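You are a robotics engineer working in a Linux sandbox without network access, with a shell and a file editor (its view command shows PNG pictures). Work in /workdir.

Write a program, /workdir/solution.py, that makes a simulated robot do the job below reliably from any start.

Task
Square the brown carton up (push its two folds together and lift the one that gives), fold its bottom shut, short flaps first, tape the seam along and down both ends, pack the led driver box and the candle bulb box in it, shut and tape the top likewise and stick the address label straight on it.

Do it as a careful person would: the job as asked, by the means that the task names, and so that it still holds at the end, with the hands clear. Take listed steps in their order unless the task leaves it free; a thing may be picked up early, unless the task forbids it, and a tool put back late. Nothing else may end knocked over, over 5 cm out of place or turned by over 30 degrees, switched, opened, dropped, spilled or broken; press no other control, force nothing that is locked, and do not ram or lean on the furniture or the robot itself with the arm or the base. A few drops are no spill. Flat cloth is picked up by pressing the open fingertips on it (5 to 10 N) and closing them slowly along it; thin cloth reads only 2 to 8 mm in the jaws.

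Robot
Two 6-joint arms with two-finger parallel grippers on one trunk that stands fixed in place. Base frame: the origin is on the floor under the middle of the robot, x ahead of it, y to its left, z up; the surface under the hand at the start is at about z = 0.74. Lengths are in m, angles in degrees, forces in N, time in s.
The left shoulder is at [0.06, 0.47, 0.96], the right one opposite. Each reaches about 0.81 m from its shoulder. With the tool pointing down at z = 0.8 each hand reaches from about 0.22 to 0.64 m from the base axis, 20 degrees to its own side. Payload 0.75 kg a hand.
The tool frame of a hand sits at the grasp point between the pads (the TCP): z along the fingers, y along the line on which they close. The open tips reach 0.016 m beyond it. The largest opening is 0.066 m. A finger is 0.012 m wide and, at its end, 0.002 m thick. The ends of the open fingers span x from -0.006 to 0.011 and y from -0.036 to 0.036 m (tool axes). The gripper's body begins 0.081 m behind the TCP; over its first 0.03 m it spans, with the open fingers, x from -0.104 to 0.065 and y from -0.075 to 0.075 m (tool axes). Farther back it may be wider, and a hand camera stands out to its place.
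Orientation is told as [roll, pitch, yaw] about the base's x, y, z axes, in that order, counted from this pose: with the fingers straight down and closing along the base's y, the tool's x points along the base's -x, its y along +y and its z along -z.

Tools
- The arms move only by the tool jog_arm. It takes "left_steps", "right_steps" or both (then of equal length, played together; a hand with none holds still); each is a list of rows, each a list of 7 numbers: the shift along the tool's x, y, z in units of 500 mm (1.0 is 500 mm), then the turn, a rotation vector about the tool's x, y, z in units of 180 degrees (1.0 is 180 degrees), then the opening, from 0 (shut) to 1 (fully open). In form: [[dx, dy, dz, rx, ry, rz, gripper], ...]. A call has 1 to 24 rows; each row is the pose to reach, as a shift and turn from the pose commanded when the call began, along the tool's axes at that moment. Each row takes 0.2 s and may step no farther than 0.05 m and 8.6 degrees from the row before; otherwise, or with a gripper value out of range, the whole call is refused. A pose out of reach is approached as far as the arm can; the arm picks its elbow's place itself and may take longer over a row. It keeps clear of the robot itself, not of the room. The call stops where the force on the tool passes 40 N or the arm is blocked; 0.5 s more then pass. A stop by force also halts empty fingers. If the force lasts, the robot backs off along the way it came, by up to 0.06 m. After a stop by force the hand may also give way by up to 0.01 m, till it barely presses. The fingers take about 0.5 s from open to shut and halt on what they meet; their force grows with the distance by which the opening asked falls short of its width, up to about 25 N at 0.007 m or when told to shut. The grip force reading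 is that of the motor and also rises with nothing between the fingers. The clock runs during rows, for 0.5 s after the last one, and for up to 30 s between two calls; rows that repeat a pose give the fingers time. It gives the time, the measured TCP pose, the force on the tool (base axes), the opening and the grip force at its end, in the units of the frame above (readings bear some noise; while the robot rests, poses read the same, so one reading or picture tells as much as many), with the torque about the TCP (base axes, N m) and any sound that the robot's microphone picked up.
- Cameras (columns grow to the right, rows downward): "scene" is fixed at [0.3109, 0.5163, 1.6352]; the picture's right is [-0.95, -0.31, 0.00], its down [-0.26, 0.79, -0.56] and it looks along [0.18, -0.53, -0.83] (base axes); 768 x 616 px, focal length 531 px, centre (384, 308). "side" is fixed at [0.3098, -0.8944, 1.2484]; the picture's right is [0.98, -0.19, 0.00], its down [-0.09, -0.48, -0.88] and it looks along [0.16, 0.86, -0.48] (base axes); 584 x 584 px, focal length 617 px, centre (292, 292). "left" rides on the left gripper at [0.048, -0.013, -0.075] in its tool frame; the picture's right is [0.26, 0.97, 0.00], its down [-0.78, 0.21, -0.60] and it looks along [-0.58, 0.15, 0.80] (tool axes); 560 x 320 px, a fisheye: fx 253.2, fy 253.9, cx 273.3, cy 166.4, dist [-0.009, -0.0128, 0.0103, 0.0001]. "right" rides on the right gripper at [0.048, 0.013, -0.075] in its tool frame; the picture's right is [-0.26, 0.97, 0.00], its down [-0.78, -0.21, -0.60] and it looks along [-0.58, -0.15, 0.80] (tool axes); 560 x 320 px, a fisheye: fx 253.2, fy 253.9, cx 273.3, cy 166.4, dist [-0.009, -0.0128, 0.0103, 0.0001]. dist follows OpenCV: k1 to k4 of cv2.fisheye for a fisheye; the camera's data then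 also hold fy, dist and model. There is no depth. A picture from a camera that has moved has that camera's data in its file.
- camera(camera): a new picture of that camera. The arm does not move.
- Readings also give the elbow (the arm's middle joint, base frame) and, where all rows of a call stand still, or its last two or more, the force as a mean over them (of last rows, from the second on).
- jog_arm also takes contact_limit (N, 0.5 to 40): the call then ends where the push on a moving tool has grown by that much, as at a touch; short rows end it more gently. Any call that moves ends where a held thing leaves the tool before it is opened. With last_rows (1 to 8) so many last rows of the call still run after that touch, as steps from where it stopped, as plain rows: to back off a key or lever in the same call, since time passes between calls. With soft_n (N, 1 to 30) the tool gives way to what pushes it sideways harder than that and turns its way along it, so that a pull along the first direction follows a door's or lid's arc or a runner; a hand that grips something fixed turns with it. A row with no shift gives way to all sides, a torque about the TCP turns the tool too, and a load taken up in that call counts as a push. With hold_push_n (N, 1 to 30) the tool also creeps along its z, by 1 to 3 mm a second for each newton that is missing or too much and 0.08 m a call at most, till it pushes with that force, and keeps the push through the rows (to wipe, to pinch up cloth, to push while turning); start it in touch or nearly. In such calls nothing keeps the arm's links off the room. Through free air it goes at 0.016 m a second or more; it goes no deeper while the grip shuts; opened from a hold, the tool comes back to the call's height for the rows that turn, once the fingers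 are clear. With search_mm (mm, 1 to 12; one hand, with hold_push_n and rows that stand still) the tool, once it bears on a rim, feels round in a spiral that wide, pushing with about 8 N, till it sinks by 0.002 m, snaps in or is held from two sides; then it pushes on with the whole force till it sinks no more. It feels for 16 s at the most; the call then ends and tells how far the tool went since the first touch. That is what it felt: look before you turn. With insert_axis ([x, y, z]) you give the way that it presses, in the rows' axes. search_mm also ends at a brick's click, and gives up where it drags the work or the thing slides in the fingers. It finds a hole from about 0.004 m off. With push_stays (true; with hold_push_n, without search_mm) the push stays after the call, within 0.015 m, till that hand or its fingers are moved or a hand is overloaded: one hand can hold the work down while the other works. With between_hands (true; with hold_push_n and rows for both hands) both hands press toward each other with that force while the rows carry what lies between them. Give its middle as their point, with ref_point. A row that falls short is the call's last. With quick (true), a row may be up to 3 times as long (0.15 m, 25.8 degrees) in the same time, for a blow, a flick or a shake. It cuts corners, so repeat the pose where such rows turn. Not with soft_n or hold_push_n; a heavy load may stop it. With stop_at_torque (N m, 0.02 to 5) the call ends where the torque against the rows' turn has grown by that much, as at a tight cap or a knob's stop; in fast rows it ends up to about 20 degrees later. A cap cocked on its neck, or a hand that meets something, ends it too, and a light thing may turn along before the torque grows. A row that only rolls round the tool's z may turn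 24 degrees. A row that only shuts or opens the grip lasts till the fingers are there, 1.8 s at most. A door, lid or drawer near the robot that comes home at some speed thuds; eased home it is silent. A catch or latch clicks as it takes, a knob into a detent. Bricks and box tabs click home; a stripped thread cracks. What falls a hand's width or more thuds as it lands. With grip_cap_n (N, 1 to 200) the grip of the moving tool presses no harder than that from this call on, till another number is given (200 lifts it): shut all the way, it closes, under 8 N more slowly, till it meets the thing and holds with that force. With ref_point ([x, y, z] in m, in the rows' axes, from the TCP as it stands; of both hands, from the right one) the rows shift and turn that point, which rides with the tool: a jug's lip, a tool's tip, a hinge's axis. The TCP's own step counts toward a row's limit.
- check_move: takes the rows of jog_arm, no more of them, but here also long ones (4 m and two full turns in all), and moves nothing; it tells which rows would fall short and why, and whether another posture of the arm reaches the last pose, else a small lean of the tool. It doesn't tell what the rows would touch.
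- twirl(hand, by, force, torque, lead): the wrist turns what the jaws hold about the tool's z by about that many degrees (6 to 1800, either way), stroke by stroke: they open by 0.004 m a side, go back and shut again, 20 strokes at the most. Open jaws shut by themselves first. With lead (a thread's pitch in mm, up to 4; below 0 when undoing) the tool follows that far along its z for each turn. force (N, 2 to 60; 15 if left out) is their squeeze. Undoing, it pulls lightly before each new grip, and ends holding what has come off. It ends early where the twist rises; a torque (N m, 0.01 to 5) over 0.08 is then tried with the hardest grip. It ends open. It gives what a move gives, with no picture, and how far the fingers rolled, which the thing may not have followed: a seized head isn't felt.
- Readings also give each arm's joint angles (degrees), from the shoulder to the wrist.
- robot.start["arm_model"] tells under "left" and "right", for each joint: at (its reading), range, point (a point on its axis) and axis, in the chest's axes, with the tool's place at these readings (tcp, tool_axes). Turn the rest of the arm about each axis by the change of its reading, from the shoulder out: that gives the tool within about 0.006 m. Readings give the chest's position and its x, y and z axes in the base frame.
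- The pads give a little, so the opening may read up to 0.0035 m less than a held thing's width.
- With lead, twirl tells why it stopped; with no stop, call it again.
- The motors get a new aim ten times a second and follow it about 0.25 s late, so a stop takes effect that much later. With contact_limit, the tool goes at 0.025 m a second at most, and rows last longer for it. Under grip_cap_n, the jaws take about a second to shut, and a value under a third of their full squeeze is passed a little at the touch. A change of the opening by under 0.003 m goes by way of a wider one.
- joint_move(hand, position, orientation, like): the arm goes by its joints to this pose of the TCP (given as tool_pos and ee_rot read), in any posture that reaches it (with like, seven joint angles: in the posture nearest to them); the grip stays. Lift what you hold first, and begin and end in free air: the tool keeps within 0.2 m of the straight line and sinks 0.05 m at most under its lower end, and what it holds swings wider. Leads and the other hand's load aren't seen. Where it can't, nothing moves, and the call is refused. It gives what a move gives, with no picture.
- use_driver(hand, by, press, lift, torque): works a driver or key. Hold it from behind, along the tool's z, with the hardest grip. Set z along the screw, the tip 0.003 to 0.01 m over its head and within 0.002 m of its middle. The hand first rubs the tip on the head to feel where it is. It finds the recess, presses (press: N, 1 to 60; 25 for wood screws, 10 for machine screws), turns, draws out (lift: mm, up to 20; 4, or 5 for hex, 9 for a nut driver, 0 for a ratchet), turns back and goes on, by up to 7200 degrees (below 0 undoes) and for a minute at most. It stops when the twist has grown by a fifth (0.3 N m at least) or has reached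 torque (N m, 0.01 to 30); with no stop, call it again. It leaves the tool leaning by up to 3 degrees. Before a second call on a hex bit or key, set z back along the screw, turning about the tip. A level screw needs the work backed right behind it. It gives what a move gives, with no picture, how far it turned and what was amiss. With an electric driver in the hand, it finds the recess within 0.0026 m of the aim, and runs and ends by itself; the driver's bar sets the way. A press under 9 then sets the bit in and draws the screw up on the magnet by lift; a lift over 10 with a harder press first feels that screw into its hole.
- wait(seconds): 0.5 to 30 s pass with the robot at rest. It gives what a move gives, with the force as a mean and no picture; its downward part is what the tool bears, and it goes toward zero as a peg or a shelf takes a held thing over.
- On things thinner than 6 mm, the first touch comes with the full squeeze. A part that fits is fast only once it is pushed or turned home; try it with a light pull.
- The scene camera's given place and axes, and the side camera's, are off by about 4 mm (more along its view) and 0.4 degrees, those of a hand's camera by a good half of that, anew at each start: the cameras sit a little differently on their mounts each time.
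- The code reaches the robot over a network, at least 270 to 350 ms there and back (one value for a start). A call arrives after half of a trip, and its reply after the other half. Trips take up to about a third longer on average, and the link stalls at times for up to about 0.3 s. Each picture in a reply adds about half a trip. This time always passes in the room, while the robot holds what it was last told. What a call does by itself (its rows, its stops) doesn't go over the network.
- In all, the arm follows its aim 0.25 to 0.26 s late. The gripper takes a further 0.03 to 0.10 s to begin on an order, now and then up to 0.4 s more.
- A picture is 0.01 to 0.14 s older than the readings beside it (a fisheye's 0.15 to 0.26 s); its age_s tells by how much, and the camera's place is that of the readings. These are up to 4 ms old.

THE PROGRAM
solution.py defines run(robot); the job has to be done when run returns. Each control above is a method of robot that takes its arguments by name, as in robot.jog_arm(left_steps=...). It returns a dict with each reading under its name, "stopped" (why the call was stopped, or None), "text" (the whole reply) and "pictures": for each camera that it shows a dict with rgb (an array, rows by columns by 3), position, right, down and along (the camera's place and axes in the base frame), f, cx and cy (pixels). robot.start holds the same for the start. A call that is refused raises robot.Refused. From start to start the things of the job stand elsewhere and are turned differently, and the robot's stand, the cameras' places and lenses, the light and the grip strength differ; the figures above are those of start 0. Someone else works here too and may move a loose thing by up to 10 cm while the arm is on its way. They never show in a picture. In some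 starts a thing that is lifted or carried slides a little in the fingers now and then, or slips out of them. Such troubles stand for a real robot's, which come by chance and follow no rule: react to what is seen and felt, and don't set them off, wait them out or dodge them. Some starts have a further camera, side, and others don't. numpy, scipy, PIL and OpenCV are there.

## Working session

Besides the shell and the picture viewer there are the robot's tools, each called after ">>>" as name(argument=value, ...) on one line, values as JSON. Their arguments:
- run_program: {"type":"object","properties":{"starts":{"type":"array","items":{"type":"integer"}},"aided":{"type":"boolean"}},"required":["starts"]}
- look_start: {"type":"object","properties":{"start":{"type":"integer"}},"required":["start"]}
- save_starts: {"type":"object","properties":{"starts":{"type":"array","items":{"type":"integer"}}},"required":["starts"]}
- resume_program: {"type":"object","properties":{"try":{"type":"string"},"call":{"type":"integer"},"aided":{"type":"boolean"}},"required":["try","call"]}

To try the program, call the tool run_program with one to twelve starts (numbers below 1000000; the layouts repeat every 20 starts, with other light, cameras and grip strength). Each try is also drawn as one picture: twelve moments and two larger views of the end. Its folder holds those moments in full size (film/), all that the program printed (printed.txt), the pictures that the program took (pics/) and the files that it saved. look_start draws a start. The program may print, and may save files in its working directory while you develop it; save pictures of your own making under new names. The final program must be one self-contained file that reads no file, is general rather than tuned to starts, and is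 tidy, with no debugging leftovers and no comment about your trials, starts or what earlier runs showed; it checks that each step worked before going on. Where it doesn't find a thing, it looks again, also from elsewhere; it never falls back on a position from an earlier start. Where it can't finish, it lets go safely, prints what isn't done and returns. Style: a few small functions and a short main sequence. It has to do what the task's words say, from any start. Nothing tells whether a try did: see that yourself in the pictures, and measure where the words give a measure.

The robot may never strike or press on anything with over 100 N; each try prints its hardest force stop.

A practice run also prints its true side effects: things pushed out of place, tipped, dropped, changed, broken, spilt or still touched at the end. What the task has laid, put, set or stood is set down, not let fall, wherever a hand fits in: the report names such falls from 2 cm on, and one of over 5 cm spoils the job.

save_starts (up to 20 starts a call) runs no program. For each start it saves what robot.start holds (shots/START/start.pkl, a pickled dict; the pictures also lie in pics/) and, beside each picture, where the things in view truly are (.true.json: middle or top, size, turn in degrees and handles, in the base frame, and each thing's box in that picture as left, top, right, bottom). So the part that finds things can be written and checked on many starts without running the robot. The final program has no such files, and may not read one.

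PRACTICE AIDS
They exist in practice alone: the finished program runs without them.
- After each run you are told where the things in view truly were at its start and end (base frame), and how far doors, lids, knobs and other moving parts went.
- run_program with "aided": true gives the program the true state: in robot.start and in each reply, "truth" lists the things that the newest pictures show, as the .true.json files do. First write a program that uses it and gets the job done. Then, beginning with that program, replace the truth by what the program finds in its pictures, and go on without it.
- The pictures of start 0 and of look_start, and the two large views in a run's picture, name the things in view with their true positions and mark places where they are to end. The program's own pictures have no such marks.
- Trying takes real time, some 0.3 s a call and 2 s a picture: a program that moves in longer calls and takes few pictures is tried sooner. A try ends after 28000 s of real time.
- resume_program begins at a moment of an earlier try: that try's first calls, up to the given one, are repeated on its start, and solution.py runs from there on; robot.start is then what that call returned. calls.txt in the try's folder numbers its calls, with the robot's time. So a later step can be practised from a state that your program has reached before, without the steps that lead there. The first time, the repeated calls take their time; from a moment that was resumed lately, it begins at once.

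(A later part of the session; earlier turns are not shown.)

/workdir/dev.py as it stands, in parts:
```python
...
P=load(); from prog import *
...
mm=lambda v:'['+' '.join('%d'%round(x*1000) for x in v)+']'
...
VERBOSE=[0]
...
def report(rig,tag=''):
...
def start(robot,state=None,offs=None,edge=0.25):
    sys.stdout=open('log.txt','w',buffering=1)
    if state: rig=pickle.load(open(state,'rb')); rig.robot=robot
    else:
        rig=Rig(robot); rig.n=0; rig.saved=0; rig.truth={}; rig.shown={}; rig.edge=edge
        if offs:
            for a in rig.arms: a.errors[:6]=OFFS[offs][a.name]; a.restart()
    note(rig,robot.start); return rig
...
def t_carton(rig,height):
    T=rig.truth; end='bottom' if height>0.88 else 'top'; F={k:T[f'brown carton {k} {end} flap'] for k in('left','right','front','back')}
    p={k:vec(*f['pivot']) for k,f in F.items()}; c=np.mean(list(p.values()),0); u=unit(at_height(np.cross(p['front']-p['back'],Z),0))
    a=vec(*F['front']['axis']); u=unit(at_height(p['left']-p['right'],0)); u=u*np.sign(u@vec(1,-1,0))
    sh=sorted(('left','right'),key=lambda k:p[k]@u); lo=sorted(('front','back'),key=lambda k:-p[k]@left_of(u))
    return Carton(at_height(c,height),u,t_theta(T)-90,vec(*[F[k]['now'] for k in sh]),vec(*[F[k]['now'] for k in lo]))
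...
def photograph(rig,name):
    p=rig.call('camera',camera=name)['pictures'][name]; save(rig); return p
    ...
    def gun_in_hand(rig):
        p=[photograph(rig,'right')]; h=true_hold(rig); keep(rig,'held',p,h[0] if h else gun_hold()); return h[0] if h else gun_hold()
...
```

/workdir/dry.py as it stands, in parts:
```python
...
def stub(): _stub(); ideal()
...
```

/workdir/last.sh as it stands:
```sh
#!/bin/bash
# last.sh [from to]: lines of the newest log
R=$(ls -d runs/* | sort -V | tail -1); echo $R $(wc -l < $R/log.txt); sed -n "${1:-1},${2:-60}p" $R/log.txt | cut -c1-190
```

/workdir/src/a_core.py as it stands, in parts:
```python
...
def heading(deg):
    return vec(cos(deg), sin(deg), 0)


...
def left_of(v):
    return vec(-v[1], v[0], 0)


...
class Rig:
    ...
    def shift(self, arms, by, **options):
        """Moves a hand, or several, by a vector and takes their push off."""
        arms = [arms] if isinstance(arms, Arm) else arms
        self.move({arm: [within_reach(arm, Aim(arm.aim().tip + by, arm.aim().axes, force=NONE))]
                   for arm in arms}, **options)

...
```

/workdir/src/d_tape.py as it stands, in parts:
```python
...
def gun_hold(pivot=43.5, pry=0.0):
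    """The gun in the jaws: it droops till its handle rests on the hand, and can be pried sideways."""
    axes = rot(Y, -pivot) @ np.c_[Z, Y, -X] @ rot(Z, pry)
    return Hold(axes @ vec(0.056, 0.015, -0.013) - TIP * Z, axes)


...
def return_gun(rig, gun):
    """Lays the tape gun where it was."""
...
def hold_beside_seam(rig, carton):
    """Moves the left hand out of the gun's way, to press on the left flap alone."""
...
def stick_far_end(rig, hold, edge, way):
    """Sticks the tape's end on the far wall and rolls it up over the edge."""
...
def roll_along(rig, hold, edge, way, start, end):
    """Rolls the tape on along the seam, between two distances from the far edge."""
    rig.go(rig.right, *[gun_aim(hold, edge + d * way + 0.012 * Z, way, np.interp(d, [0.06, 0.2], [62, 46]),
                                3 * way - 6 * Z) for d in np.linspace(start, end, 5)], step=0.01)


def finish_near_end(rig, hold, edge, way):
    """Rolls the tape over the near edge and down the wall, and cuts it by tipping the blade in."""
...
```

```bash
cd /workdir && cat src/b_stub.py src/c_carton.py
```

```text
# ---------------------------------------------------------------- things

Thing = namedtuple("Thing", "centre u")
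Tube = namedtuple("Tube", "centre u angle")
Carton = namedtuple("Carton", "centre u skew shorts longs")
INVERTED, UPRIGHT = TABLE + 0.1715, TABLE + 0.1035
ROLL = 1


def viewpoint(arm, target, yaw, pitch, distance, roll=0):
    """The aim at which the hand's camera looks at the target, just past the fingers."""
    sight = heading(yaw) * cos(pitch) - Z * sin(pitch)
    axes = rot(sight, roll) @ facing(heading(yaw), pitch - 18)
    return Aim(target - distance * sight - axes @ vec(0.048, 0, -0.091), axes, 1)


def watch(rig, target, arms, distance=0.33):
    """Pictures of the target from the scene camera and from each arm's own side."""
    rig.swing({arm: [viewpoint(arm, target, -75 * arm.side, 50, distance)] for arm in arms})
    return [photograph(rig, name) for name in ["scene"] + [arm.name for arm in arms]]


# ---------------------------------------------------------------- squaring the carton up

def pair(pose):
    """The aims of the left and the right hand from pose(-1) and pose(1)."""
    return pose(-1), pose(1)


def drag_flat(rig, start, *goals):
    """Drags the flat carton with the left fingertips pressed on its middle."""
    points = [p + 0.009 * Z for p in (start, *goals)]
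    axes = reach_down(rig.left, points, heading(70))
    rig.approach(rig.left, Aim(points[0] + 0.07 * Z, axes, 0), Aim(points[0] + 0.015 * Z))
    rig.go(rig.left, Aim(points[0], force=-5 * Z), *map(Aim, points[1:]), step=0.015, hold=1)
    rig.shift(rig.left, 0.07 * Z)


def push_track(flat, corner, angle):
    """Contact points, push directions and centres while a push near a corner turns the flat carton."""
    track, centre, n = [], flat.centre, 1 + int(abs(angle) / 4)
    for i in range(n + 1):
        u = rot(Z, angle * i / n) @ flat.u
        push = corner * np.sign(angle) * left_of(u)
        track.append((centre + corner * 0.145 * u - 0.121 * push, push, centre))
        centre = centre + push * 0.08 * np.radians(abs(angle) / n)
    return track


def turning_plan(rig, flat, angle):
    """The corner to push and the shift that gives the flat carton and the hand room for the turn."""
    plans = []
    for corner in (1, -1):
        track = push_track(flat, corner, angle)
        shift = vec(max(0.43, rig.edge + 0.16), 0.24, TABLE) - (track[0][2] + track[-1][2]) / 2
        xs = [(point - 0.03 * push + shift)[0] for point, push, _ in track]
        extra = max(0.28 - min(xs), 0) - max(max(xs) - 0.63, 0)
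        plans.append((abs(extra), corner, shift + extra * X))
    return min(plans)[1:]


def turn_flat(rig, flat, angle):
    """Turns the flat carton by about that angle with a push on its edge."""
    angle = np.clip(angle - 2 * np.sign(angle), -60, 60) / 1.1
    corner, shift = turning_plan(rig, flat, angle)
    if norm(shift) > 0.03:
        drag_flat(rig, flat.centre, flat.centre + shift)
        return
    track = [(point - 0.010 * push + 0.004 * Z, push) for point, push, _ in push_track(flat, corner, angle)]
    axes = reach_down(rig.left, [point - 0.03 * push for point, push in track], heading(70))
    first, last = track[0][0] - 0.022 * track[0][1], track[-1][0] - 0.012 * track[-1][1]
    rig.approach(rig.left, Aim(first + 0.07 * Z, axes, 0), Aim(first))
    rig.go(rig.left, *[Aim(point) for point, _ in track], Aim(last), step=0.015)
    rig.shift(rig.left, 0.07 * Z)


def place_flat(rig):
    """Brings the flat carton between the hands, the fold that gives on the right."""
    goal = vec(np.clip(rig.edge + 0.1, 0.365, 0.41), 0.04, TABLE)
    for _ in range(24):
        flat = find_flat(rig)
        angle = wrap(-90 - yaw_of(flat.u))
        near = norm(flat.centre - goal) < 0.06
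        if abs(angle) > (12 if near else 6):
            turn_flat(rig, flat, angle)
        elif norm(flat.centre - goal) > 0.02:
            drag_flat(rig, flat.centre, vec(goal[0], flat.centre[1], TABLE), goal)
        else:
            return flat
    raise Trouble("the flat carton does not go to its place")


def chisel(tube):
    """The left hand as a stop at the fold that stays on the table."""
    return Aim(tube.centre - 0.101 * tube.u + 0.003 * Z, lean(tube.u, 42, -tube.u), 0)


def on_wall(tube, angle, along, out=0.0):
    """A point on the lying tube's right wall when that stands at the given angle."""
    up, normal = tube.u * cos(angle) + Z * sin(angle), tube.u * sin(angle) - Z * cos(angle)
    return tube.centre + 0.1 * tube.u + 0.0037 * Z + along * up + out * normal


def open_tube(rig, flat):
    """Pushes the two folds together and lifts the right one till the walls stand."""
    u, tube = flat.u, Tube(flat.centre - 0.07 * flat.u, flat.u, 0)
    ramp = lambda tilt: lean(-u, tilt, -left_of(u))
    stop, lift = chisel(tube), Aim(flat.centre + 0.173 * u + 0.006 * Z, ramp(32), 1)
    apart = stop._replace(tip=stop.tip - 0.013 * u), lift._replace(tip=lift.tip + 0.013 * u)
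    rig.approach_both(raised_pair(apart, 0.1), raised_pair(apart, 0.012))
    rig.both([aim._replace(tip=aim.tip - 0.003 * Z, force=-2 * Z) for aim in apart], hold=2)
    stop = stop._replace(tip=at_height(stop.tip, rig.left.measured()[0][2]))
    low = at_height(lift.tip, rig.right.measured()[0][2] - 0.002)
    squeeze = lambda force, tip, tilt=32: (stop._replace(force=force * u), Aim(tip, ramp(tilt), 1, -force * u))
    rig.both(squeeze(3, low), step=0.006, hold=1)
    rig.both(squeeze(5, low + 0.017 * Z), step=0.006, hold=1)
    rig.both(squeeze(12, low + 0.017 * Z), hold=2)
    arc = [(17, 0.141, 8, 35), (37, 0.138, 5, 40), (57, 0.134, 4, 45), (77, 0.129, 4, 50), (86, 0.129, 3, 50)]
    arc += [(70, 0.131, 0, 48), (50, 0.135, 0, 45), (30, 0.138, 0, 45)]
    rig.both(*[squeeze(force, on_wall(tube, angle, r), tilt) for angle, r, force, tilt in arc], step=0.012)
    rig.shift(rig.right, 0.05 * u)
    rig.shift(rig.right, 0.1 * Z)


def hook(tube, angle, force=NONE):
    """The right hand with one finger behind the right wall and the other over the top wall."""
    axes = lean(-tube.u, np.interp(angle, [37, 90], [60, 32]), Z - tube.u)
    return Aim(on_wall(tube, angle, 0.128, 0.007) + 0.015 * axes[:, 1], axes, 0.45, force)


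def set_creases(rig, tube, most):
    """Bends the walls past square, so far that they spring back to square."""
    u, start = tube.u, hook(tube, tube.angle)
    clear = start._replace(tip=start.tip + 0.04 * u)
    rig.approach(rig.right, raised(clear, 0.08), clear)
    rig.go(rig.right, start, *[hook(tube, a, -3 * u) for a in np.linspace(tube.angle, 90, 6)], step=0.012)
    rig.go(rig.right, Aim(rig.right.aim().tip - 0.004 * Z, force=-3 * u - 8 * Z), hold=1)
    top = lambda a: Aim(on_wall(tube, a, 0.14) - 0.058 * u + 0.003 * Z, lean(u, 38, -u), 0,
                        -np.interp(a, [90, 130], [10, 5]) * Z)
    aside = rig.left.aim().tip - 0.04 * u
    rig.go(rig.left, Aim(aside + 0.01 * Z, force=NONE), Aim(at_height(aside, TABLE + 0.185)),
           raised(top(90), 0.035), raised(top(90), 0.008))
    rig.go(rig.left, top(90), hold=1)
    rig.go(rig.right, Aim(rig.right.aim().tip + 0.015 * Z + 0.01 * u, force=NONE),
           Aim(rig.right.aim().tip + 0.06 * Z + 0.1 * u))
    angles = np.linspace(90, most, 7)
    rig.go(rig.left, *map(top, angles), step=0.012, hold=2)
    rig.go(rig.left, *[raised(top(a), 0.004) for a in np.linspace(most, 100, 4)], step=0.015)
    rig.shift(rig.left, 0.06 * Z)


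def square_up(rig):
    """Makes a square tube of the flat carton."""
    open_tube(rig, place_flat(rig))
    tube = find_tube(rig, arms=[rig.right])
    if tube.angle < 20:
        raise Trouble("the carton did not open")
    set_creases(rig, tube, 133)


def clamp(centre, axis, half, pitch, roll=0, force=0):
    """Both hands on opposite walls; axis points to the right hand, roll turns about it."""
    return pair(lambda s: Aim(centre + s * half * axis, rot(axis, roll) @ facing(-s * axis, pitch),
                              0.75, -s * force * axis))


def work_place(rig):
    """Where the standing carton is folded and taped, and the direction of its seam there."""
    x = np.clip(rig.edge + 0.095, 0.35, 0.405)
    return vec(x, -0.015 - 0.3 * (x - 0.35), TABLE), heading(-30 - 60 * (x - 0.35))


def stand_up(rig):
    """Stands the lying tube on its top flaps."""
    tube = find_tube(rig)
    centre = on_wall(tube, tube.angle, 0.07) - 0.1 * tube.u
    place = vec(work_place(rig)[0][0] + 0.015, 0.02, TABLE + 0.121)
    wide = clamp(centre, tube.u, 0.135, 35)
    carry = [clamp(at_height(centre, TABLE + 0.155), tube.u, 0.104, 15, 0, 8),
             clamp(place + 0.034 * Z, -Y, 0.104, 0, -90, 8)]
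    rig.approach_both(raised_pair(wide, 0.12), wide, then=carry)
    rig.both(clamp(centre, tube.u, 0.104, 35, 0, 8), step=0.01, hold=2)
    rig.both(*carry, step=0.02, turn=5)
    rig.both(clamp(place, -Y, 0.104, 0, -90, 8), step=0.01, hold=1)
    rig.both(clamp(place, -Y, 0.13, 0, -90), step=0.01)
    rig.both(clamp(place + 0.13 * Z, -Y, 0.18, 20, -45))


# ---------------------------------------------------------------- folding the flaps

def straddle(carton, s, inside, height, tilt, grip=1.0, force=NONE):
    """A hand across the end wall at s: its inner fingertip so far inside it and above its hinge."""
    u = carton.u
    axes = rot(u, 8) @ lean(-s * u, tilt, -u)
    finger = carton.centre + s * (0.1 - inside) * u + (height - 0.002) * Z
    return Aim(finger - s * 0.033 * grip * axes[:, 1], axes, grip, force)


def on_short(carton, s, angle):
    """The inner finger on the short flap at s, which is folded in by that angle."""
    up, push = vec(sin(angle), cos(angle)), vec(cos(angle), -sin(angle))
    inside, height = 0.04 * up - 0.004 * push
    force = 3 * (-s * carton.u * push[0] + Z * push[1])
    return straddle(carton, s, inside, height, np.interp(angle, [0, 90], [25, 5]), force=force)


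def deep(carton, s, grip=1.0, force=NONE):
    """A hand with the end wall at s midway between its fingers."""
    return straddle(carton, s, 0.033 * grip, -0.02, 0, grip, force)


def push_shorts(rig, carton, then=()):
    """Folds both short flaps in from outside and dips the inner fingers into the carton."""
    ready = pair(lambda s: straddle(carton, s, -0.04, 0.048, 25))
    rig.approach_both(raised_pair(ready, 0.07), ready, then=then)
    rig.both(*[pair(lambda s: on_short(carton, s, a)) for a in range(0, 91, 15)], step=0.012)
    rig.both(pair(lambda s: deep(carton, s, 1, 2 * s * carton.u - 3.5 * Z)), step=0.008, hold=1)


def fold_bottom_shorts(rig):
    """Creases the short flaps against the walls and, holding it by them, turns the carton for taping."""
    carton = find_carton(rig, INVERTED)
    place, u = work_place(rig)
    turn = wrap(yaw_of(u) - yaw_of(carton.u))
    way = [carton._replace(centre=carton.centre + t * at_height(place - carton.centre, 0) + 0.008 * Z,
                           u=rot(Z, t * turn) @ carton.u) for t in np.linspace(0, 1, 7)]
    goal = way[-1]._replace(centre=way[-1].centre - 0.008 * Z)
    carry = [pair(lambda s: deep(c, s, 0)) for c in way + [goal]]
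    push_shorts(rig, carton, carry)
    rig.both(pair(lambda s: deep(carton, s, 0)), hold=3)
    if not all(0.002 < arm.width < 0.012 for arm in rig.arms):
        raise Trouble("the short flaps are not pinched")
    rig.both(*carry, step=0.015, turn=4, hold=1)
    rig.both(pair(lambda s: deep(goal, s)), hold=1)
    rig.both(pair(lambda s: straddle(goal, s, 0.025, 0.01, 0)), step=0.015)
    rig.shift(rig.arms, 0.085 * Z)


def on_long(carton, s, angle, out=0.007, press=1.0):
    """A hand on the long flap on its side s, which is folded in by that angle."""
    inward = s * left_of(carton.u)
    up, push = inward * sin(angle) + Z * cos(angle), inward * cos(angle) - Z * sin(angle)
    tip = carton.centre - 0.07 * inward + 0.055 * up - out * push
    force = press * 0.12 * (0.42 * max(angle, 0) + 5) * push
    axes = facing(inward, np.interp(angle, [0, 90], [25, 40])) if s < 0 else lean(inward, 40, left_of(inward))
    return Aim(tip, axes, 0.7, force)


def fold_bottom_longs(rig):
    """Creases both long flaps at once; they spring half open again."""
    carton = find_carton(rig, INVERTED)
    ready = pair(lambda s: on_long(carton, s, 0, 0.025, 0))
    fold = [pair(lambda s: on_long(carton, s, a)) for a in range(0, 91, 15)]
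    rig.approach_both(raised_pair(ready, 0.06), ready, then=fold)
    rig.both(*fold, step=0.012, hold=1)
    rig.both(pair(lambda s: on_long(carton, s, 40, 0.015, 0)), raised_pair(ready, 0.06))
```

```bash
cd /workdir && cat src/d_tape.py src/e_pack.py && cat exp.py && ./last.sh
```

```text
# ---------------------------------------------------------------- taping

# In the gun's own axes (x from the handle to the head, z along the roll's axle), from its middle.
ROLLER, GUN_GRASP = vec(0.141, -0.050, 0), vec(-0.050, -0.018, -0.012)

# A held thing: its middle and its axes, in the hand's axes from the tip.
Hold = namedtuple("Hold", "centre axes")


def hand_for(hold, centre, axes):
    """The hand's pose that puts a held thing at the given pose."""
    hand = axes @ hold.axes.T
    return centre - hand @ hold.centre, hand


def gun_hold(pivot=43.5, pry=0.0):
    """The gun in the jaws: it droops till its handle rests on the hand, and can be pried sideways."""
    axes = rot(Y, -pivot) @ np.c_[Z, Y, -X] @ rot(Z, pry)
    return Hold(axes @ vec(0.056, 0.015, -0.013) - TIP * Z, axes)


def gun_aim(hold, roller, way, slope, force=NONE):
    """The gun with its roller at a point, pulled along way, its handle rising at that slope."""
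    x, y = -way * cos(slope) - Z * sin(slope), -way * sin(slope) + Z * cos(slope)
    axes = np.c_[x, y, np.cross(x, y)]
    return Aim(*hand_for(hold, roller - axes @ ROLLER, axes), 0, force)


def gun_grasp(gun):
    axes = rot(Z, yaw_of(gun.u))
    return Aim(gun.centre + axes @ GUN_GRASP, axes @ lean(X, 30, Y), 0.8)


def take_gun(rig):
    """Lifts the tape gun by its handle and returns where it lay."""
    arm, gun = rig.right, find_gun(rig)
    grasp = gun_grasp(gun)
    back = grasp._replace(tip=grasp.tip - 0.05 * grasp.axes[:, 2])
    rig.approach(arm, raised(back, 0.08), back)
    rig.go(arm, grasp, step=0.015, hold=1)
    rig.go(arm, Aim(grip=0), hold=3)
    if not 0.015 < arm.width < 0.03:
        raise Trouble("the tape gun is not in the jaws")
    hold = gun_hold()
    arm.contact, arm.load = hold.centre + hold.axes @ ROLLER, (hold.centre + 0.03 * hold.axes[:, 0], 1.5)
    rig.go(arm, Aim(grasp.tip + 0.07 * Z), Aim(grasp.tip + vec(-0.02, 0, 0.16)), step=0.015)
    rig.shift(arm, vec(-0.1, 0, 0.1))
    return gun


def return_gun(rig, gun):
    """Lays the tape gun where it was."""
    arm, down = rig.right, gun_grasp(gun)._replace(grip=0)
    rig.approach(arm, down._replace(tip=down.tip + vec(-0.12, 0, 0.26)), Aim(down.tip + vec(-0.02, 0, 0.16)),
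                 raised(down, 0.07), step=0.02)
    arm.contact, arm.load = NONE, (NONE, 0.0)
    rig.go(arm, raised(down, 0.002), step=0.008, hold=1)
    rig.go(arm, Aim(grip=0.8), hold=2)
    rig.shift(arm, 0.01 * Z - 0.05 * down.axes[:, 2], step=0.015)
    rig.shift(arm, 0.12 * Z)


def hold_seam(rig, carton):
    """Presses both long flaps shut with the left fingers astride the seam, toward its near end."""
    toward = rot(Z, -14) @ carton.u
    spot = Aim(carton.centre - 0.053 * carton.u + 0.008 * Z, facing(toward, 55), 1)
    rig.approach(rig.left, raised(spot, 0.09), raised(spot, 0.045))
    rig.go(rig.left, spot._replace(grip=0.85, force=-16 * Z), step=0.008, hold=1)
    if rig.left.measured()[0][2] > spot.tip[2] + 0.006:
        raise Trouble("the long flaps do not shut")


def hold_beside_seam(rig, carton):
    """Moves the left hand out of the gun's way, to press on the left flap alone."""
    inward = -left_of(carton.u)
    spot = Aim(carton.centre - 0.05 * inward + 0.008 * Z, lean(inward, 52, left_of(inward)), 0.7)
    aside = spot._replace(tip=spot.tip - 0.06 * inward + 0.03 * Z)
    rig.shift(rig.left, 0.025 * Z)
    rig.go(rig.left, Aim(rig.left.aim().tip - 0.1 * inward), aside, raised(spot, 0.015), raised(spot, 0.004))
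    rig.go(rig.left, spot._replace(force=-16 * Z), hold=1)


def stick_far_end(rig, hold, edge, way):
    """Sticks the tape's end on the far wall and rolls it up over the edge."""
    aim = lambda along, up, force=NONE: gun_aim(hold, edge + along * way + up * Z, way, 64, force)
    rig.approach(rig.right, aim(-0.025, 0.06), aim(-0.025, -0.01), step=0.015)
    rig.heard = ""
    for force in (5, 7, 9, 11, 13):
        rig.go(rig.right, aim(-0.012, -0.014, force * way), hold=3)
        report(rig, "press")
        if "rip" in rig.heard:
            break
    rig.go(rig.right, aim(-0.012, 0.002, 4 * way + 3 * Z), aim(-0.01, 0.016, 3 * way + 3 * Z),
           aim(0.004, 0.018, 3 * way), aim(0.02, 0.012, 3 * way - 6 * Z), step=0.006)


def roll_along(rig, hold, edge, way, start, end):
    """Rolls the tape on along the seam, between two distances from the far edge."""
    rig.go(rig.right, *[gun_aim(hold, edge + d * way + 0.012 * Z, way, np.interp(d, [0.06, 0.2], [62, 46]),
                                3 * way - 6 * Z) for d in np.linspace(start, end, 5)], step=0.01)


def finish_near_end(rig, hold, edge, way):
    """Rolls the tape over the near edge and down the wall, and cuts it by tipping the blade in."""
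    aim = lambda along, up, slope, force: gun_aim(hold, edge + along * way + up * Z, way, slope, force)
    rig.go(rig.right, aim(0.02, 0.01, 43, 3 * way - 3 * Z), aim(0.026, 0.002, 41, 3 * way - 2 * Z),
           aim(0.02, -0.012, 40, -3 * Z), step=0.006)
    report(rig, "over")
    rig.go(rig.right, aim(0.012, -0.022, 40, -3 * way - 3 * Z), aim(0.012, -0.04, 40, -3 * way - 3 * Z), step=0.006)
    report(rig, "down")
    rig.heard = ""
    for slope in range(44, 65, 4):
        rig.go(rig.right, aim(0.012, -0.04, slope, -2 * way - 2 * Z), turn=2, hold=1)
        report(rig, "tip")
        if "snap" in rig.heard:
            break
    rig.go(rig.right, aim(0.03, -0.035, 50, NONE), aim(0.035, 0.04, 48, NONE), aim(0, 0.07, 48, NONE),
           aim(-0.1, 0.09, 55, NONE), step=0.015)


def tape_seam(rig, height):
    """Tapes the upper seam, from down the far wall to down the near one."""
    carton = find_carton(rig, height)
    hold_seam(rig, carton)
    gun = take_gun(rig)
    hold, way = gun_in_hand(rig), -carton.u
    far, near = [carton.centre + s * 0.1037 * way + 0.0037 * Z for s in (-1, 1)]
    stick_far_end(rig, hold, far, way)
    report(rig, "up")
    roll_along(rig, hold, far, way, 0.02, 0.085)
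    report(rig, "first")
    hold_beside_seam(rig, carton)
    roll_along(rig, hold, far, way, 0.085, 0.205)
    report(rig, "second")
    finish_near_end(rig, hold, near, way)
    return_gun(rig, gun)
    rig.shift(rig.left, 0.08 * Z + 0.05 * left_of(carton.u))


# ---------------------------------------------------------------- turning over and packing

def turn_over(rig):
    """Lifts the carton by its long walls and stands it on its taped bottom."""
    carton = find_carton(rig, INVERTED)
    place, u = work_place(rig)
    centre, start, end = carton.centre - 0.0505 * Z, -left_of(carton.u), -left_of(u)
    first = lambda height, half, pitch, force: clamp(centre + height * Z, start, half, pitch, ROLL * 15, force)
    last = lambda height, half, pitch, force: clamp(place + height * Z, end, half, -pitch, ROLL * 195, force)
    carry = [first(0.07, 0.074, 0, 9)]
    carry += [clamp(place + 0.19 * Z, end, 0.074, 0, ROLL * roll, 9) for roll in range(45, 196, 30)]
    carry += [last(0.12, 0.074, 10, 9), last(0.07, 0.074, 22, 9)]
    rig.approach_both(first(0.1, 0.12, 10, 0), first(0, 0.105, 10, 0), then=carry)
    rig.both(first(0, 0.074, 10, 9), step=0.01, hold=2)
    rig.both(*carry, step=0.02, turn=5)
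    rig.both(last(0.052, 0.074, 22, 9), step=0.006, hold=1)
    rig.both(last(0.056, 0.1, 22, 0), step=0.01)
    rig.both(last(0.22, 0.16, 10, 0))
def main(robot):
    stub(); rig=start(robot,'/workdir/runs/054_start10/state_107.pkl'); VERBOSE[0]=1
    arm=rig.right; hold=gun_hold(); arm.contact, arm.load = hold.centre + hold.axes @ ROLLER, (hold.centre + 0.03 * hold.axes[:, 0], 1.5)
    print(rig.last['right_gripper_force'])
    for i in range(8):
        rig.shift(arm,0.02*Z); photograph(rig,'side'); print(rig.last['right_gripper_force'],rig.last['right_ft_force'])
runs/055_start10 17
22.7
[108]  L[302 9 917] e[-5 2 -2] R[610 -491 779] e[1 -2 2] w21.8 piv54 pry-0.3 al92 roller[797 -530 769] tip[-47 -20 -8]
23.1 [9.1, 1.2, -9.4]
[110]  L[302 10 916] e[-5 3 -3] R[609 -492 797] e[0 -2 0] w21.8 piv49 pry-0.1 al92 roller[793 -531 768] tip[-47 -20 -7]
22.9 [2.9, -0.4, -9.7]
[112]  R[607 -491 814] e[-2 -2 -3] w21.5 piv44 pry-0.4 al92 roller[786 -533 769] tip[-46 -20 -7]
22.9 [1.6, -0.3, -9.2]
[114]  R[606 -491 833] e[-3 -1 -4] w21.8 piv44 pry-0.1 al91 roller[787 -530 787] tip[-47 -20 -7]
23.2 [0.6, -0.2, -10.4]
[116]  R[606 -490 853] e[-3 -1 -4] w21.8 c[312 -81 861] y-31 t90 bb91 fb91 ft3 lb103 lw87 rb103 piv45 pry-0.1 al91 roller[786 -530 808] tip[-46 -20 -7]
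22.8 [1.8, -0.2, -9.9]
[118]  R[607 -491 871] e[-2 -1 -6] w21.8 piv44 pry-0.2 al91 roller[786 -530 824] tip[-46 -20 -7]
23.3 [1.9, 0.0, -9.6]
[120]  L[302 9 917] e[-5 3 -3] R[608 -491 891] e[-1 -2 -6] w21.8 piv45 pry0.0 al91 roller[787 -530 845] tip[-45 -20 -6]
23.1 [1.3, -0.6, -9.0]
[122]  R[607 -491 912] e[-2 -2 -5] w21.8 piv44 pry0.0 al90 roller[785 -529 863] tip[-45 -22 -6]
22.6 [1.8, 0.1, -9.6]
```

```bash
cd /workdir && cat dev.py dry.py ed.py crop.py last.sh solution.py
```

```text
"""development harness: logging, state pickles, truth stubs"""
import sys,os,glob,pickle,traceback,json,time
import numpy as np
np.set_printoptions(precision=4,suppress=True,linewidth=170)
def load(parts=None):
    import types
    m=types.ModuleType('prog'); sys.modules['prog']=m
    for f in sorted(glob.glob('/workdir/src/*.py')): exec(compile(open(f).read(),os.path.basename(f),'exec'),m.__dict__)
    return m
P=load(); from prog import *
OFFS={10:{'left':vec(0.1,0.2,-0.8,-1.0,2.0,-3.4),'right':vec(0.6,0.5,-0.3,-2.4,0.2,-0.5)},
      11:{'left':vec(1.6,0.1,-0.2,-3.4,-0.7,2.6),'right':vec(-0.9,0.2,-0.3,2.2,1.1,0.4)}}
mm=lambda v:'['+' '.join('%d'%round(x*1000) for x in v)+']'
def note(rig,r):
    rig.tr={t['name']:t for t in r.get('truth',[])}; rig.truth.update(rig.tr); rig.last={k:v for k,v in r.items() if k not in('pictures','truth')} if 'left_ee_rot' in r else rig.last
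def save(rig):
    r=rig.robot; rig.robot=None; pickle.dump(rig,open(f'state_{rig.n}.pkl','wb')); rig.robot=r
_call=Rig.call
def call(rig,name,**k):
    if rig.n>rig.saved: pass
    r=_call(rig,name,**k); rig.n+=1; note(rig,r)
    if r.get('stopped'): print('  STOPPED',rig.n,name,r['stopped'][:130])
    if name=='joint_move': print('  anchor',rig.n,k['hand'])
    for l in r['text'].split('\n'):
        if not l.startswith(('time','left_','right_','chest','taken','stops so far','stopped in','left joints allow','right joints allow')): print('  >>',rig.n,l[:170])
    return r
Rig.call=call
def saving(f):
    def g(rig,*a,**k):
        try: return f(rig,*a,**k)
        finally:
            save(rig)
            if VERBOSE[0] and f.__name__=='play': report(rig,([s.name for s in traceback.extract_stack() if s.filename[1]=='_' and s.name not in('move','go','both','shift','approach','approach_both','attempt')]or[''])[-1][:11])
    return g
VERBOSE=[0]
Rig.play=saving(Rig.play); Rig.anchor=saving(Rig.anchor)
def true_hold(rig):
    g=rig.tr.get('blue tape gun')
    if not g: return
    p,R=rig.right.measured(); rig.gc=vec(*g['centre']); c=R.T@(vec(*g['centre'])-p); d=c-R.T@(vec(*g['handles'][0])-p)
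    piv=np.degrees(np.arctan2(-d[0],d[2])); pry=np.degrees(np.arcsin(d[1]/norm(d)))-10.8
    return Hold(c,gun_hold(piv,pry).axes),piv,pry
def report(rig,tag=''):
    s=f'[{rig.n}] {tag}'
    for a in rig.arms:
        p,R=a.measured(); t=f" {a.name[0].upper()}{mm(p)} e{mm(p-a.aim().tip)}"+(' w%.1f'%(a.width*1e3) if a.grip==0 and a.width>0.001 else '')
        if t!=rig.shown.get(a.name): s+=t
        rig.shown[a.name]=t
    T=rig.tr; c=T.get('brown carton')
    t=(f" c{mm(c['centre'])} y{c.get('yaw',999):.0f} t{c.get('tilt')}" if c else '')+' '+' '.join(''.join(w[0] for w in k.split()[2:4])+'%.0f'%v['now'] for k,v in sorted(T.items()) if 'now' in v and 'carton' in k and abs(v['now'])>2 and 'back wall' not in k and 'right wall' not in k)
    if t!=rig.shown.get('c'): s+=t
    rig.shown['c']=t
    if rig.right.load[1] and true_hold(rig):
        h,piv,pry=true_hold(rig); p,R=rig.right.measured(); G=R@h.axes
        s+=f" piv{piv:.0f} pry{pry:.1f} al{-np.degrees(np.arctan2(G[2,0],G[2,1])):.0f} roller{mm(p+R@(h.centre+h.axes@ROLLER))} tip{mm(-h.axes.T@h.centre)}"
    print(s)
P.report=report
def start(robot,state=None,offs=None,edge=0.25):
    sys.stdout=open('log.txt','w',buffering=1)
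    if state: rig=pickle.load(open(state,'rb')); rig.robot=robot
    else:
        rig=Rig(robot); rig.n=0; rig.saved=0; rig.truth={}; rig.shown={}; rig.edge=edge
        if offs:
            for a in rig.arms: a.errors[:6]=OFFS[offs][a.name]; a.restart()
    note(rig,robot.start); return rig
# ---- truth
def t_theta(T):
    for k in('left','right'):
        if f'brown carton {k} wall' in T: return T[f'brown carton {k} wall']['now']
    return 180-T['brown carton back wall']['now']
def t_flat(rig):
    c=rig.truth['brown carton']; u=heading(c['yaw']); return Thing(at_height(c['centre'],TABLE)+0.07*u,u)
def t_tube(rig):
    c=rig.truth['brown carton']; return Tube(at_height(c['centre'],TABLE),heading(c['yaw']),t_theta(rig.tr))
def t_carton(rig,height):
    T=rig.truth; end='bottom' if height>0.88 else 'top'; F={k:T[f'brown carton {k} {end} flap'] for k in('left','right','front','back')}
    p={k:vec(*f['pivot']) for k,f in F.items()}; c=np.mean(list(p.values()),0); u=unit(at_height(np.cross(p['front']-p['back'],Z),0))
    a=vec(*F['front']['axis']); u=unit(at_height(p['left']-p['right'],0)); u=u*np.sign(u@vec(1,-1,0))
    sh=sorted(('left','right'),key=lambda k:p[k]@u); lo=sorted(('front','back'),key=lambda k:-p[k]@left_of(u))
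    return Carton(at_height(c,height),u,t_theta(T)-90,vec(*[F[k]['now'] for k in sh]),vec(*[F[k]['now'] for k in lo]))
def t_thing(rig,name):
    t=rig.truth[name]; return Thing(vec(*t['centre']),heading(t['yaw']))
def photograph(rig,name):
    p=rig.call('camera',camera=name)['pictures'][name]; save(rig); return p
def keep(rig,kind,pics,true):
    pickle.dump(dict(kind=kind,pics=pics,true=true,truth=dict(rig.truth),joints={a.name:a.joints for a in rig.arms},errors={a.name:a.errors for a in rig.arms}),open(f'look_{rig.n}_{kind}.pkl','wb'))
    print(f'[{rig.n}] look',kind,*[mm(v) if i==0 else '%.0f'%yaw_of(v) if i==1 and np.ndim(v)==1 else np.round(v) for i,v in enumerate(true)]); return true
def stub():
    P.photograph=photograph
    P.find_flat=lambda rig: keep(rig,'flat',[],t_flat(rig))
    P.find_tube=lambda rig,arms=None: keep(rig,'tube',watch(rig,t_tube(rig).centre+0.07*Z,arms or rig.arms),t_tube(rig))
    P.find_carton=lambda rig,h: keep(rig,'carton',watch(rig,t_carton(rig,h).centre-0.03*Z,rig.arms),t_carton(rig,h))
    def find_gun(rig):
        g=Thing(vec(0.66,-0.474,0.769),heading(-3)); rig.swing({rig.right:[viewpoint(rig.right,g.centre,0,62,0.3,180)]}); p=[photograph(rig,'right')]
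        return keep(rig,'gun',p,t_thing(rig,'blue tape gun') if 'blue tape gun' in rig.truth else g)
    P.find_gun=find_gun
    def gun_in_hand(rig):
        p=[photograph(rig,'right')]; h=true_hold(rig); keep(rig,'held',p,h[0] if h else gun_hold()); return h[0] if h else gun_hold()
    P.gun_in_hand=gun_in_hand
"""run exp.py against ideal kinematics with ideal things"""
import re,tempfile
from dev import *
import dev
from scipy.spatial.transform import Rotation as Rot
src=open('/workdir/exp.py').read(); m=re.search(r"'(/workdir/runs/[^']*pkl)'",src)
BODY=np.array([[0,0,0],[-.035,.075,-.097],[-.035,-.075,-.097],[.025,.075,-.097],[.025,-.075,-.097],[.065,0.02,-.095],[.065,-0.02,-.095],[-.11,.02,-.094],[-.11,-.02,-.094],[-.11,0,-.146],[0,0,-.2]])
class Fake:
    class Refused(Exception): pass
    def __init__(s):
        if m: r=pickle.load(open(m.group(1),'rb')); s.start=dict(r.last,truth=list(r.truth.values())); s.arms={a.name:a for a in r.arms}
        else:
            s.start=pickle.load(open('/workdir/shots/10/start.pkl','rb')); s.start['truth']=json.load(open('/workdir/shots/10/pics/000_scene.true.json'))['things']; s.arms={h:Arm(h,s.start) for h in('left','right')}
        s.st=dict(s.start); s.sent={h:a.sent for h,a in s.arms.items()}; s.n=0; s.rows=0
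    def out(s,**k): return dict(s.st,stopped=None,text='time',**k)
    def put(s,h,p,R):
        s.sent[h]=(p,R)
    def sync(s):
        rig=sys._getframe(2).f_locals['self']
        for a in rig.arms:
            q=a.planned-a.errors[:6]; p,R=a.forward(q); s.st[a.name+'_tool_pos']=list(p-TIP*R[:,2]); s.st[a.name+'_joint angles']=list(np.insert(q,2,0))
            s.st[a.name+'_ee_rot']=list(Rot.from_matrix(R@DOWN).as_euler('xyz',degrees=True))
    def jog_arm(s,**k):
        B={h:[s.sent[h]]*24 for h in s.sent}; w=sys._getframe(1); names=[f.name for f in traceback.extract_stack() if f.filename[1]=='_' and f.filename[0]!='a']; tag=names[-1] if names else ''
        for h in('left','right'):
            p0,R0=s.sent[h]; p0=p0-TIP*R0[:,2]; last=(p0,R0); L=[]
            for r in k.get(h+'_steps',[]):
                p,R=p0+R0@vec(*r[:3])*.5,R0@rot(vec(*r[3:6]),180)
                if norm(p-last[0])>0.05 or norm(turn_between(R,last[1]))>8.6: print('DRY: row too long',h,tag)
                s.sent[h]=(p+TIP*R[:,2],R); last=(p,R); L.append(s.sent[h]); s.rows+=1
            if L: B[h]=L; s.st[h+'_grip_width']=0.022 if 'gun' in tag else 0.05 if 'pick' in tag else 0.005
        n=len(next(iter(k.values()))); pts={h:np.array([p+BODY@R.T for p,R in B[h][:n]]) for h in B}
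        d=np.linalg.norm(pts['left'][:,1:,None]-pts['right'][:,None,1:],axis=-1).min()
        if d<0.035: print('DRY: hands near %.3f'%d,tag)
        for h in B:
            if h+'_steps' not in k: continue
            Q=pts[h][:,1:].reshape(-1,3)
            if Q[:,2].min()<0.755: print('DRY: body low',h,mm(Q[Q[:,2].argmin()]),tag)
            bad=Q[(Q[:,0]<0.21)&(Q[:,2]<0.85)]
            if len(bad): print('DRY: platform',h,mm(bad[0]),tag)
            bad=Q[(Q[:,0]>0.62+(Q[:,2]-0.74)*0.7)&(Q[:,1]>-0.1)]
            if len(bad): print('DRY: leaflet',h,mm(bad[0]),tag)
        s.sync(); return s.out()
    def joint_move(s,**k): s.sync(); return s.out()
    def wait(s,seconds): return s.out()
    def camera(s,camera): return s.out(pictures={camera:{'rgb':0}})
def ideal(edge=None):
    """perception that returns what each step expects"""
    def carton(rig,h):
        who=sys._getframe(1).f_code.co_name; p,u=work_place(rig)
        if who=='fold_bottom_shorts': p,u=vec(p[0]+0.015,0.02,0),-Y
        c=Carton(at_height(p,h),u,0,vec(0,0),vec(0,0)); watch(rig,c.centre-0.03*Z,rig.arms); return c
    P.photograph=photograph; P.find_carton=carton
    goal=lambda rig:vec(np.clip(rig.edge + 0.1, 0.365, 0.41), 0.04, TABLE)
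    P.find_flat=lambda rig:Thing(goal(rig),-Y)
    def tube(rig,arms=None):
        t=Tube(goal(rig)+0.07*Y,-Y,37 if arms else 88); watch(rig,t.centre+0.07*Z,arms or rig.arms); return t
    P.find_tube=tube; P.gun_in_hand=lambda rig:gun_hold()
os.chdir(tempfile.mkdtemp()); so=sys.stdout; dev.save=lambda rig:0
_stub=stub
def stub(): _stub(); ideal()
_sw=Rig.swing
def sw(rig,paths):
    _sw(rig,paths)
    if len(sys.argv)>1: print('  swing',traceback.extract_stack()[-3].name,*[a.name[0]+str(a.planned.round().astype(int).tolist()) for a in paths])
Rig.swing=sw
_pl=Rig.play
def pl(rig,tracks):
    names=[f.name for f in traceback.extract_stack() if f.filename[1]=='_']
    if 'swing' not in names:
        for a,t in tracks.items():
            Q=np.array([a.planned]+[x[0] for x in t]); m=min((Q-LOW).min(),(HIGH-Q).min()); st=max(a.stretch(*a.forward(q)) for q in Q)
            if abs(Q[:,4]).min()<10 or m<8 or st>0.585: print('DRY:',[n for n in names if n not in('move','go','both','g')][-2:],a.name,'q4 %.0f margin %.0f stretch %.3f'%(abs(Q[:,4]).min(),m,st),Q[0].round().astype(int).tolist(),Q[-1].round().astype(int).tolist())
    _pl(rig,tracks)
Rig.play=pl
F=Fake()
try: exec(src,globals()); DRY=1; main(F); err='ok'
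except Exception: err=traceback.format_exc()[-900:]
sys.stdout=so; L=open('log.txt').read().split('\n')
L=[l[:200] for l in L if l.startswith('DRY') or (len(sys.argv)>1 and 'swing' in l and not l.startswith('['))]
print('\n'.join(l for i,l in enumerate(L) if l not in L[max(i-3,0):i]),err,F.rows,'rows')
def sub(f,a,b):
    f=[x for x in __import__('glob').glob('/workdir/src/*.py') if x.split('/')[-1].startswith(f)][0] if not f.endswith('.py') else f
    s=open(f).read(); assert s.count(a)==1,(f,s.count(a),a); open(f,'w').write(s.replace(a,b))
import sys,glob,cv2,numpy as np
x0,y0,x1,y1,k,s=*map(int,sys.argv[1:6]),float(sys.argv[6])
R=sorted(glob.glob('runs/*'))[-1]; F=[f for f in sorted(glob.glob(R+'/pics/*'+(sys.argv[7] if len(sys.argv)>7 else '')+'.png')) if '/000_' not in f][-k:]
cv2.imwrite('v/a.png',np.hstack([cv2.resize(cv2.imread(f)[y0:y1,x0:x1],None,fx=s,fy=s,interpolation=cv2.INTER_CUBIC) for f in F]))
#!/bin/bash
# last.sh [from to]: lines of the newest log
R=$(ls -d runs/* | sort -V | tail -1); echo $R $(wc -l < $R/log.txt); sed -n "${1:-1},${2:-60}p" $R/log.txt | cut -c1-190
import sys; sys.path.insert(0,'/workdir')
from dev import *
def run(robot):
    try:
        exec(open('/workdir/exp.py').read(),globals()); main(robot)
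    except Exception: print(traceback.format_exc()[-900:])
```

```bash
cd /workdir && ls runs/055_start10 runs/055_start10/pics | head -50; sed -n 1,200p runs/054_start10/log.txt | tail -12 | cut -c1-200; cat runs/054_start10/calls.txt | tail -6 | cut -c1-200; python3 -c "
import cv2,glob
f=sorted(glob.glob('runs/055_start10/pics/*side.png'));print(f)"
```

```text
runs/055_start10:
calls.txt
film
film.png
log.txt
pics
printed.txt
solution.py
state_108.pkl
state_109.pkl
state_110.pkl
state_111.pkl
state_112.pkl
state_113.pkl
state_114.pkl
state_115.pkl
state_116.pkl
state_117.pkl
state_118.pkl
state_119.pkl
state_120.pkl
state_121.pkl
state_122.pkl
state_123.pkl

runs/055_start10/pics:
142_side.json
142_side.png
144_side.json
144_side.png
146_side.json
146_side.png
149_side.json
149_side.png
151_side.json
151_side.png
153_side.json
153_side.png
155_side.json
155_side.png
157_side.json
157_side.png
  File "<string>", line 3, in main
  File "d_tape.py", line 127, in tape_seam
  File "d_tape.py", line 48, in take_gun
  File "a_core.py", line 279, in go
  File "a_core.py", line 276, in move
  File "/workdir/dev.py", line 30, in g
    try: return f(rig,*a,**k)
                ~^^^^^^^^^^^^
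  File "a_core.py", line 263, in play
  File "a_core.py", line 251, in send
prog.Trouble: stopped in row 12 (right hand): the held thing left the tool; the commanded pose is now the measured one

103 235.3 s camera
104 237.9 s jog_arm
105 239.3 s jog_arm
106 241.1 s jog_arm
107 243.0 s jog_arm
108 246.5 s jog_arm
['runs/055_start10/pics/142_side.png', 'runs/055_start10/pics/144_side.png', 'runs/055_start10/pics/146_side.png', 'runs/055_start10/pics/149_side.png', 'runs/055_start10/pics/151_side.png', 'runs/055_start10/pics/153_side.png', 'runs/055_start10/pics/155_side.png', 'runs/055_start10/pics/157_side.png']
```

```bash
cd /workdir && python3 crop.py 380 200 584 480 4 1.6 side && python3 -c "
import cv2; print(cv2.imread('v/a.png').shape)"
```

```text
(448, 1304, 3)
```

View /workdir/v/a.png

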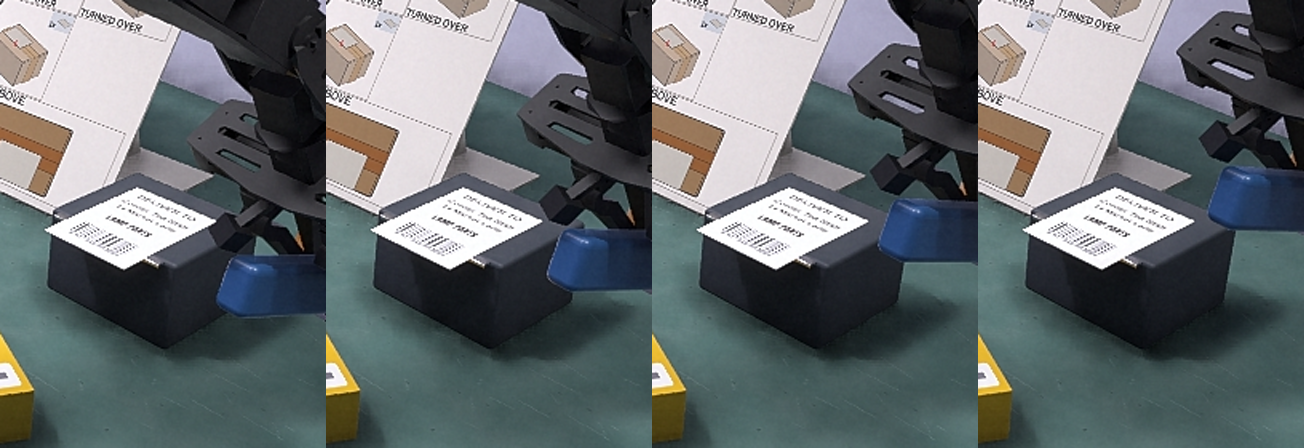

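```bash
cd /workdir && cat > exp.py <<'E'
def main(robot):
    stub(); rig=start(robot,'/workdir/runs/054_start10/state_107.pkl'); VERBOSE[0]=1
    arm=rig.right; hold=gun_hold(); arm.contact, arm.load = hold.centre + hold.axes @ ROLLER, (hold.centre + 0.03 * hold.axes[:, 0], 1.5)
    tip=arm.aim().tip
    rig.go(arm, Aim(tip + 0.07 * Z), Aim(tip + vec(-0.02, 0, 0.16)), step=0.015)
    photograph(rig,'side')
    rig.shift(arm, vec(-0.1, 0, 0.1))
    photograph(rig,'side')
    for i in range(3):
        rig.shift(arm, vec(0, 0, -0.1)); rig.shift(arm, vec(0, 0, 0.1))
E
python3 dry.py
```

```text
 ok 41 rows
```

>>> resume_program(try="054_start10", call=107, aided=true)

```text
start 10: the program ran to its end; ended at 259 s after 10 calls; force stops 0; side effects: order back bottom is still touched; order front bottom is still touched; order gun is still touched; picture: runs/056_start10/film.png
truly, at the start (base frame, m): brown carton middle [0.378, 0.083, 0.742], turned 9.0 degrees; led driver box middle [0.314, -0.302, 0.76], turned 55.0 degrees; brown carton inside top [0.385, 0.039, 0.813], turned 9.0 degrees; candle bulb box middle [0.453, -0.313, 0.76], turned 69.0 degrees; address label middle [0.622, -0.304, 0.815], turned -84.0 degrees; brown carton left bottom flap middle [0.362, -0.003, 0.748], turned to 0.0 degrees (shut 90.0, open 0.0); brown carton left wall middle [0.348, 0.078, 0.748], turned to 2.0 degrees (shut 90.0, open 0.0); brown carton front bottom flap middle [0.392, -0.002, 0.742], turned to 0.0 degrees (shut 90.0, open 0.0); brown carton left top flap middle [0.335, 0.16, 0.748], turned to 0.0 degrees (shut 90.0, open 0.0); brown carton front top flap middle [0.364, 0.168, 0.742], turned to 0.0 degrees (shut 90.0, open 0.0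); label feeder middle [0.648, -0.301, 0.777], turned -84.0 degrees; brown carton back wall middle [0.516, 0.106, 0.751], turned to 178.0 degrees (shut 90.0, open 0.0); brown carton back bottom flap middle [0.53, 0.021, 0.751], turned to 0.0 degrees (shut 90.0, open 0.0); brown carton back top flap middle [0.502, 0.191, 0.751], turned to 0.0 degrees (shut 90.0, open 0.0); brown carton right bottom flap middle [0.559, 0.03, 0.744], turned to -0.0 degrees (shut 90.0, open 0.0); brown carton right top flap middle [0.532, 0.192, 0.744], turned to -0.0 degrees (shut 90.0, open 0.0)
truly, at the end (base frame, m): brown carton middle [0.312, -0.081, 0.861], turned -31.0 degrees; led driver box middle [0.314, -0.302, 0.76], turned 55.0 degrees; brown carton inside top [0.349, -0.019, 0.906], turned -31.0 degrees; candle bulb box middle [0.453, -0.313, 0.76], turned 69.0 degrees; address label middle [0.622, -0.304, 0.815], turned -84.0 degrees; brown carton left bottom flap middle [0.294, 0.012, 0.9], turned to 102.8 degrees (shut 90.0, open 0.0); brown carton left wall middle [0.265, 0.032, 0.861], turned to 87.1 degrees (shut 90.0, open 0.0); brown carton front bottom flap middle [0.33, -0.05, 0.912], turned to 90.7 degrees (shut 90.0, open 0.0); brown carton back bottom flap middle [0.374, 0.008, 0.912], turned to 90.7 degrees (shut 90.0, open 0.0); blue tape gun middle [0.533, -0.473, 1.006], turned -3.0 degrees; brown carton back wall middle [0.392, 0.039, 0.861], turned to 92.9 degrees (shut 90.0, open 0.0); brown carton right bottom flap middle [0.41, -0.054, 0.9], turned to 102.8 degrees (shut 90.0, open 0.0); brown carton left top flap middle [0.265, 0.032, 0.779], turned to 0.0 degrees (shut 90.0, open 0.0); brown carton back top flap middle [0.392, 0.039, 0.775],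 turned to -0.5 degrees (shut 90.0, open 0.0); brown carton right wall middle [0.439, -0.074, 0.861], turned to 87.1 degrees (shut 90.0, open 0.0); brown carton front top flap middle [0.313, -0.079, 0.775], turned to 2.5 degrees (shut 90.0, open 0.0)
truly, parts that move: brown carton left bottom flap turns from 90 (shut) to 0 (open) degrees: 0 at the start, 0 to 102.8 on the way, 102.8 at the end; brown carton left wall turns from 90 (shut) to 0 (open) degrees: 2 at the start, 2 to 87.1 on the way, 87.1 at the end; brown carton front bottom flap turns from 90 (shut) to 0 (open) degrees: 0 at the start, 0 to 90.7 on the way, 90.7 at the end; brown carton left top flap turns from 90 (shut) to 0 (open) degrees: 0 at the start, 0 to 0 on the way, 0 at the end; brown carton front top flap turns from 90 (shut) to 0 (open) degrees: 0 at the start, 0 to 2.7 on the way, 2.5 at the end; brown carton back wall turns from 90 (shut) to 0 (open) degrees: 178 at the start, 92.9 to 178 on the way, 92.9 at the end; brown carton back bottom flap turns from 90 (shut) to 0 (open) degrees: 0 at the start, 0 to 90.7 on the way, 90.7 at the end; brown carton back top flap turns from 90 (shut) to 0 (open) degrees: 0 at the start, -0.7 to 0 on the way, -0.5 at the end
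```

```bash
cd /workdir && ./last.sh
```

```text
runs/056_start10 8
[108]  L[302 10 916] e[-5 3 -3] R[587 -490 911] e[-2 -1 -6] w21.8 c[312 -81 861] y-31 t90 bb91 fb91 ft3 lb103 lw87 rb103 piv45 pry-0.2 al90 roller[767 -529 865] tip[-46 -21 -6]
[110]  R[488 -489 1010] e[-1 0 -7] w21.8 piv44 pry-0.4 al91 roller[666 -528 962] tip[-46 -21 -5]
[112]  R[486 -489 914] e[-3 1 -3] w21.8 piv44 pry-0.4 al90 roller[665 -528 867] tip[-46 -20 -5]
[113]  R[489 -490 1014] e[0 -1 -3] w21.8 piv44 pry0.0 al91 roller[667 -529 966] tip[-45 -21 -4]
[114]  L[302 9 917] e[-5 3 -3] R[487 -489 915] e[-3 0 -2] w21.8 piv45 pry-0.3 al90 roller[666 -529 868] tip[-46 -20 -5]
[115]  R[488 -490 1013] e[-1 -1 -4] w21.8 piv44 pry-0.2 al91 roller[667 -528 966] tip[-46 -22 -5]
[116]  R[486 -489 914] e[-3 0 -3] w21.8 c[312 -81 861] y-31 t90 bb91 fb91 ft2 lb103 lw87 rb103 piv44 pry-0.1 al90 roller[665 -528 867] tip[-45 -21 -5]
[117]  R[488 -491 1014] e[-1 -1 -3] w21.8 piv45 pry-0.5 al91 roller[666 -532 967] tip[-45 -21 -5]
```

```bash
cd /workdir && cat > exp.py <<'E'
def main(robot):
    stub(); rig=start(robot,'/workdir/runs/056_start10/state_111.pkl'); VERBOSE[0]=0
    carton=t_carton(rig,INVERTED); print(carton)
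    hold, way = P.gun_in_hand(rig), -carton.u
    far, near = [carton.centre + s * 0.1037 * way + 0.0037 * Z for s in (-1, 1)]
    print(mm(far),mm(near))
    stick_far_end(rig, hold, far, way)
    report(rig, "up"); photograph(rig,'right'); photograph(rig,'side')
    roll_along(rig, hold, far, way, 0.02, 0.085)
    report(rig, "first"); photograph(rig,'right')
    hold_beside_seam(rig, carton)
    roll_along(rig, hold, far, way, 0.085, 0.205)
    report(rig, "second"); photograph(rig,'right'); photograph(rig,'side')
    finish_near_end(rig, hold, near, way)
    report(rig, "done"); photograph(rig,'side')
    return_gun(rig, Thing(vec(0.66,-0.474,0.769),heading(-3)))
    report(rig, "gun")
    rig.shift(rig.left, 0.08 * Z + 0.05 * left_of(carton.u))
    report(rig, "end"); photograph(rig,'side'); photograph(rig,'scene')
E
python3 dry.py v
```

```text
  swing stick_far_end r[55, 6, 76, 160, -53, -9]
  swing return_gun r[-2, -6, 108, 0, 48, 1] ok 275 rows
```

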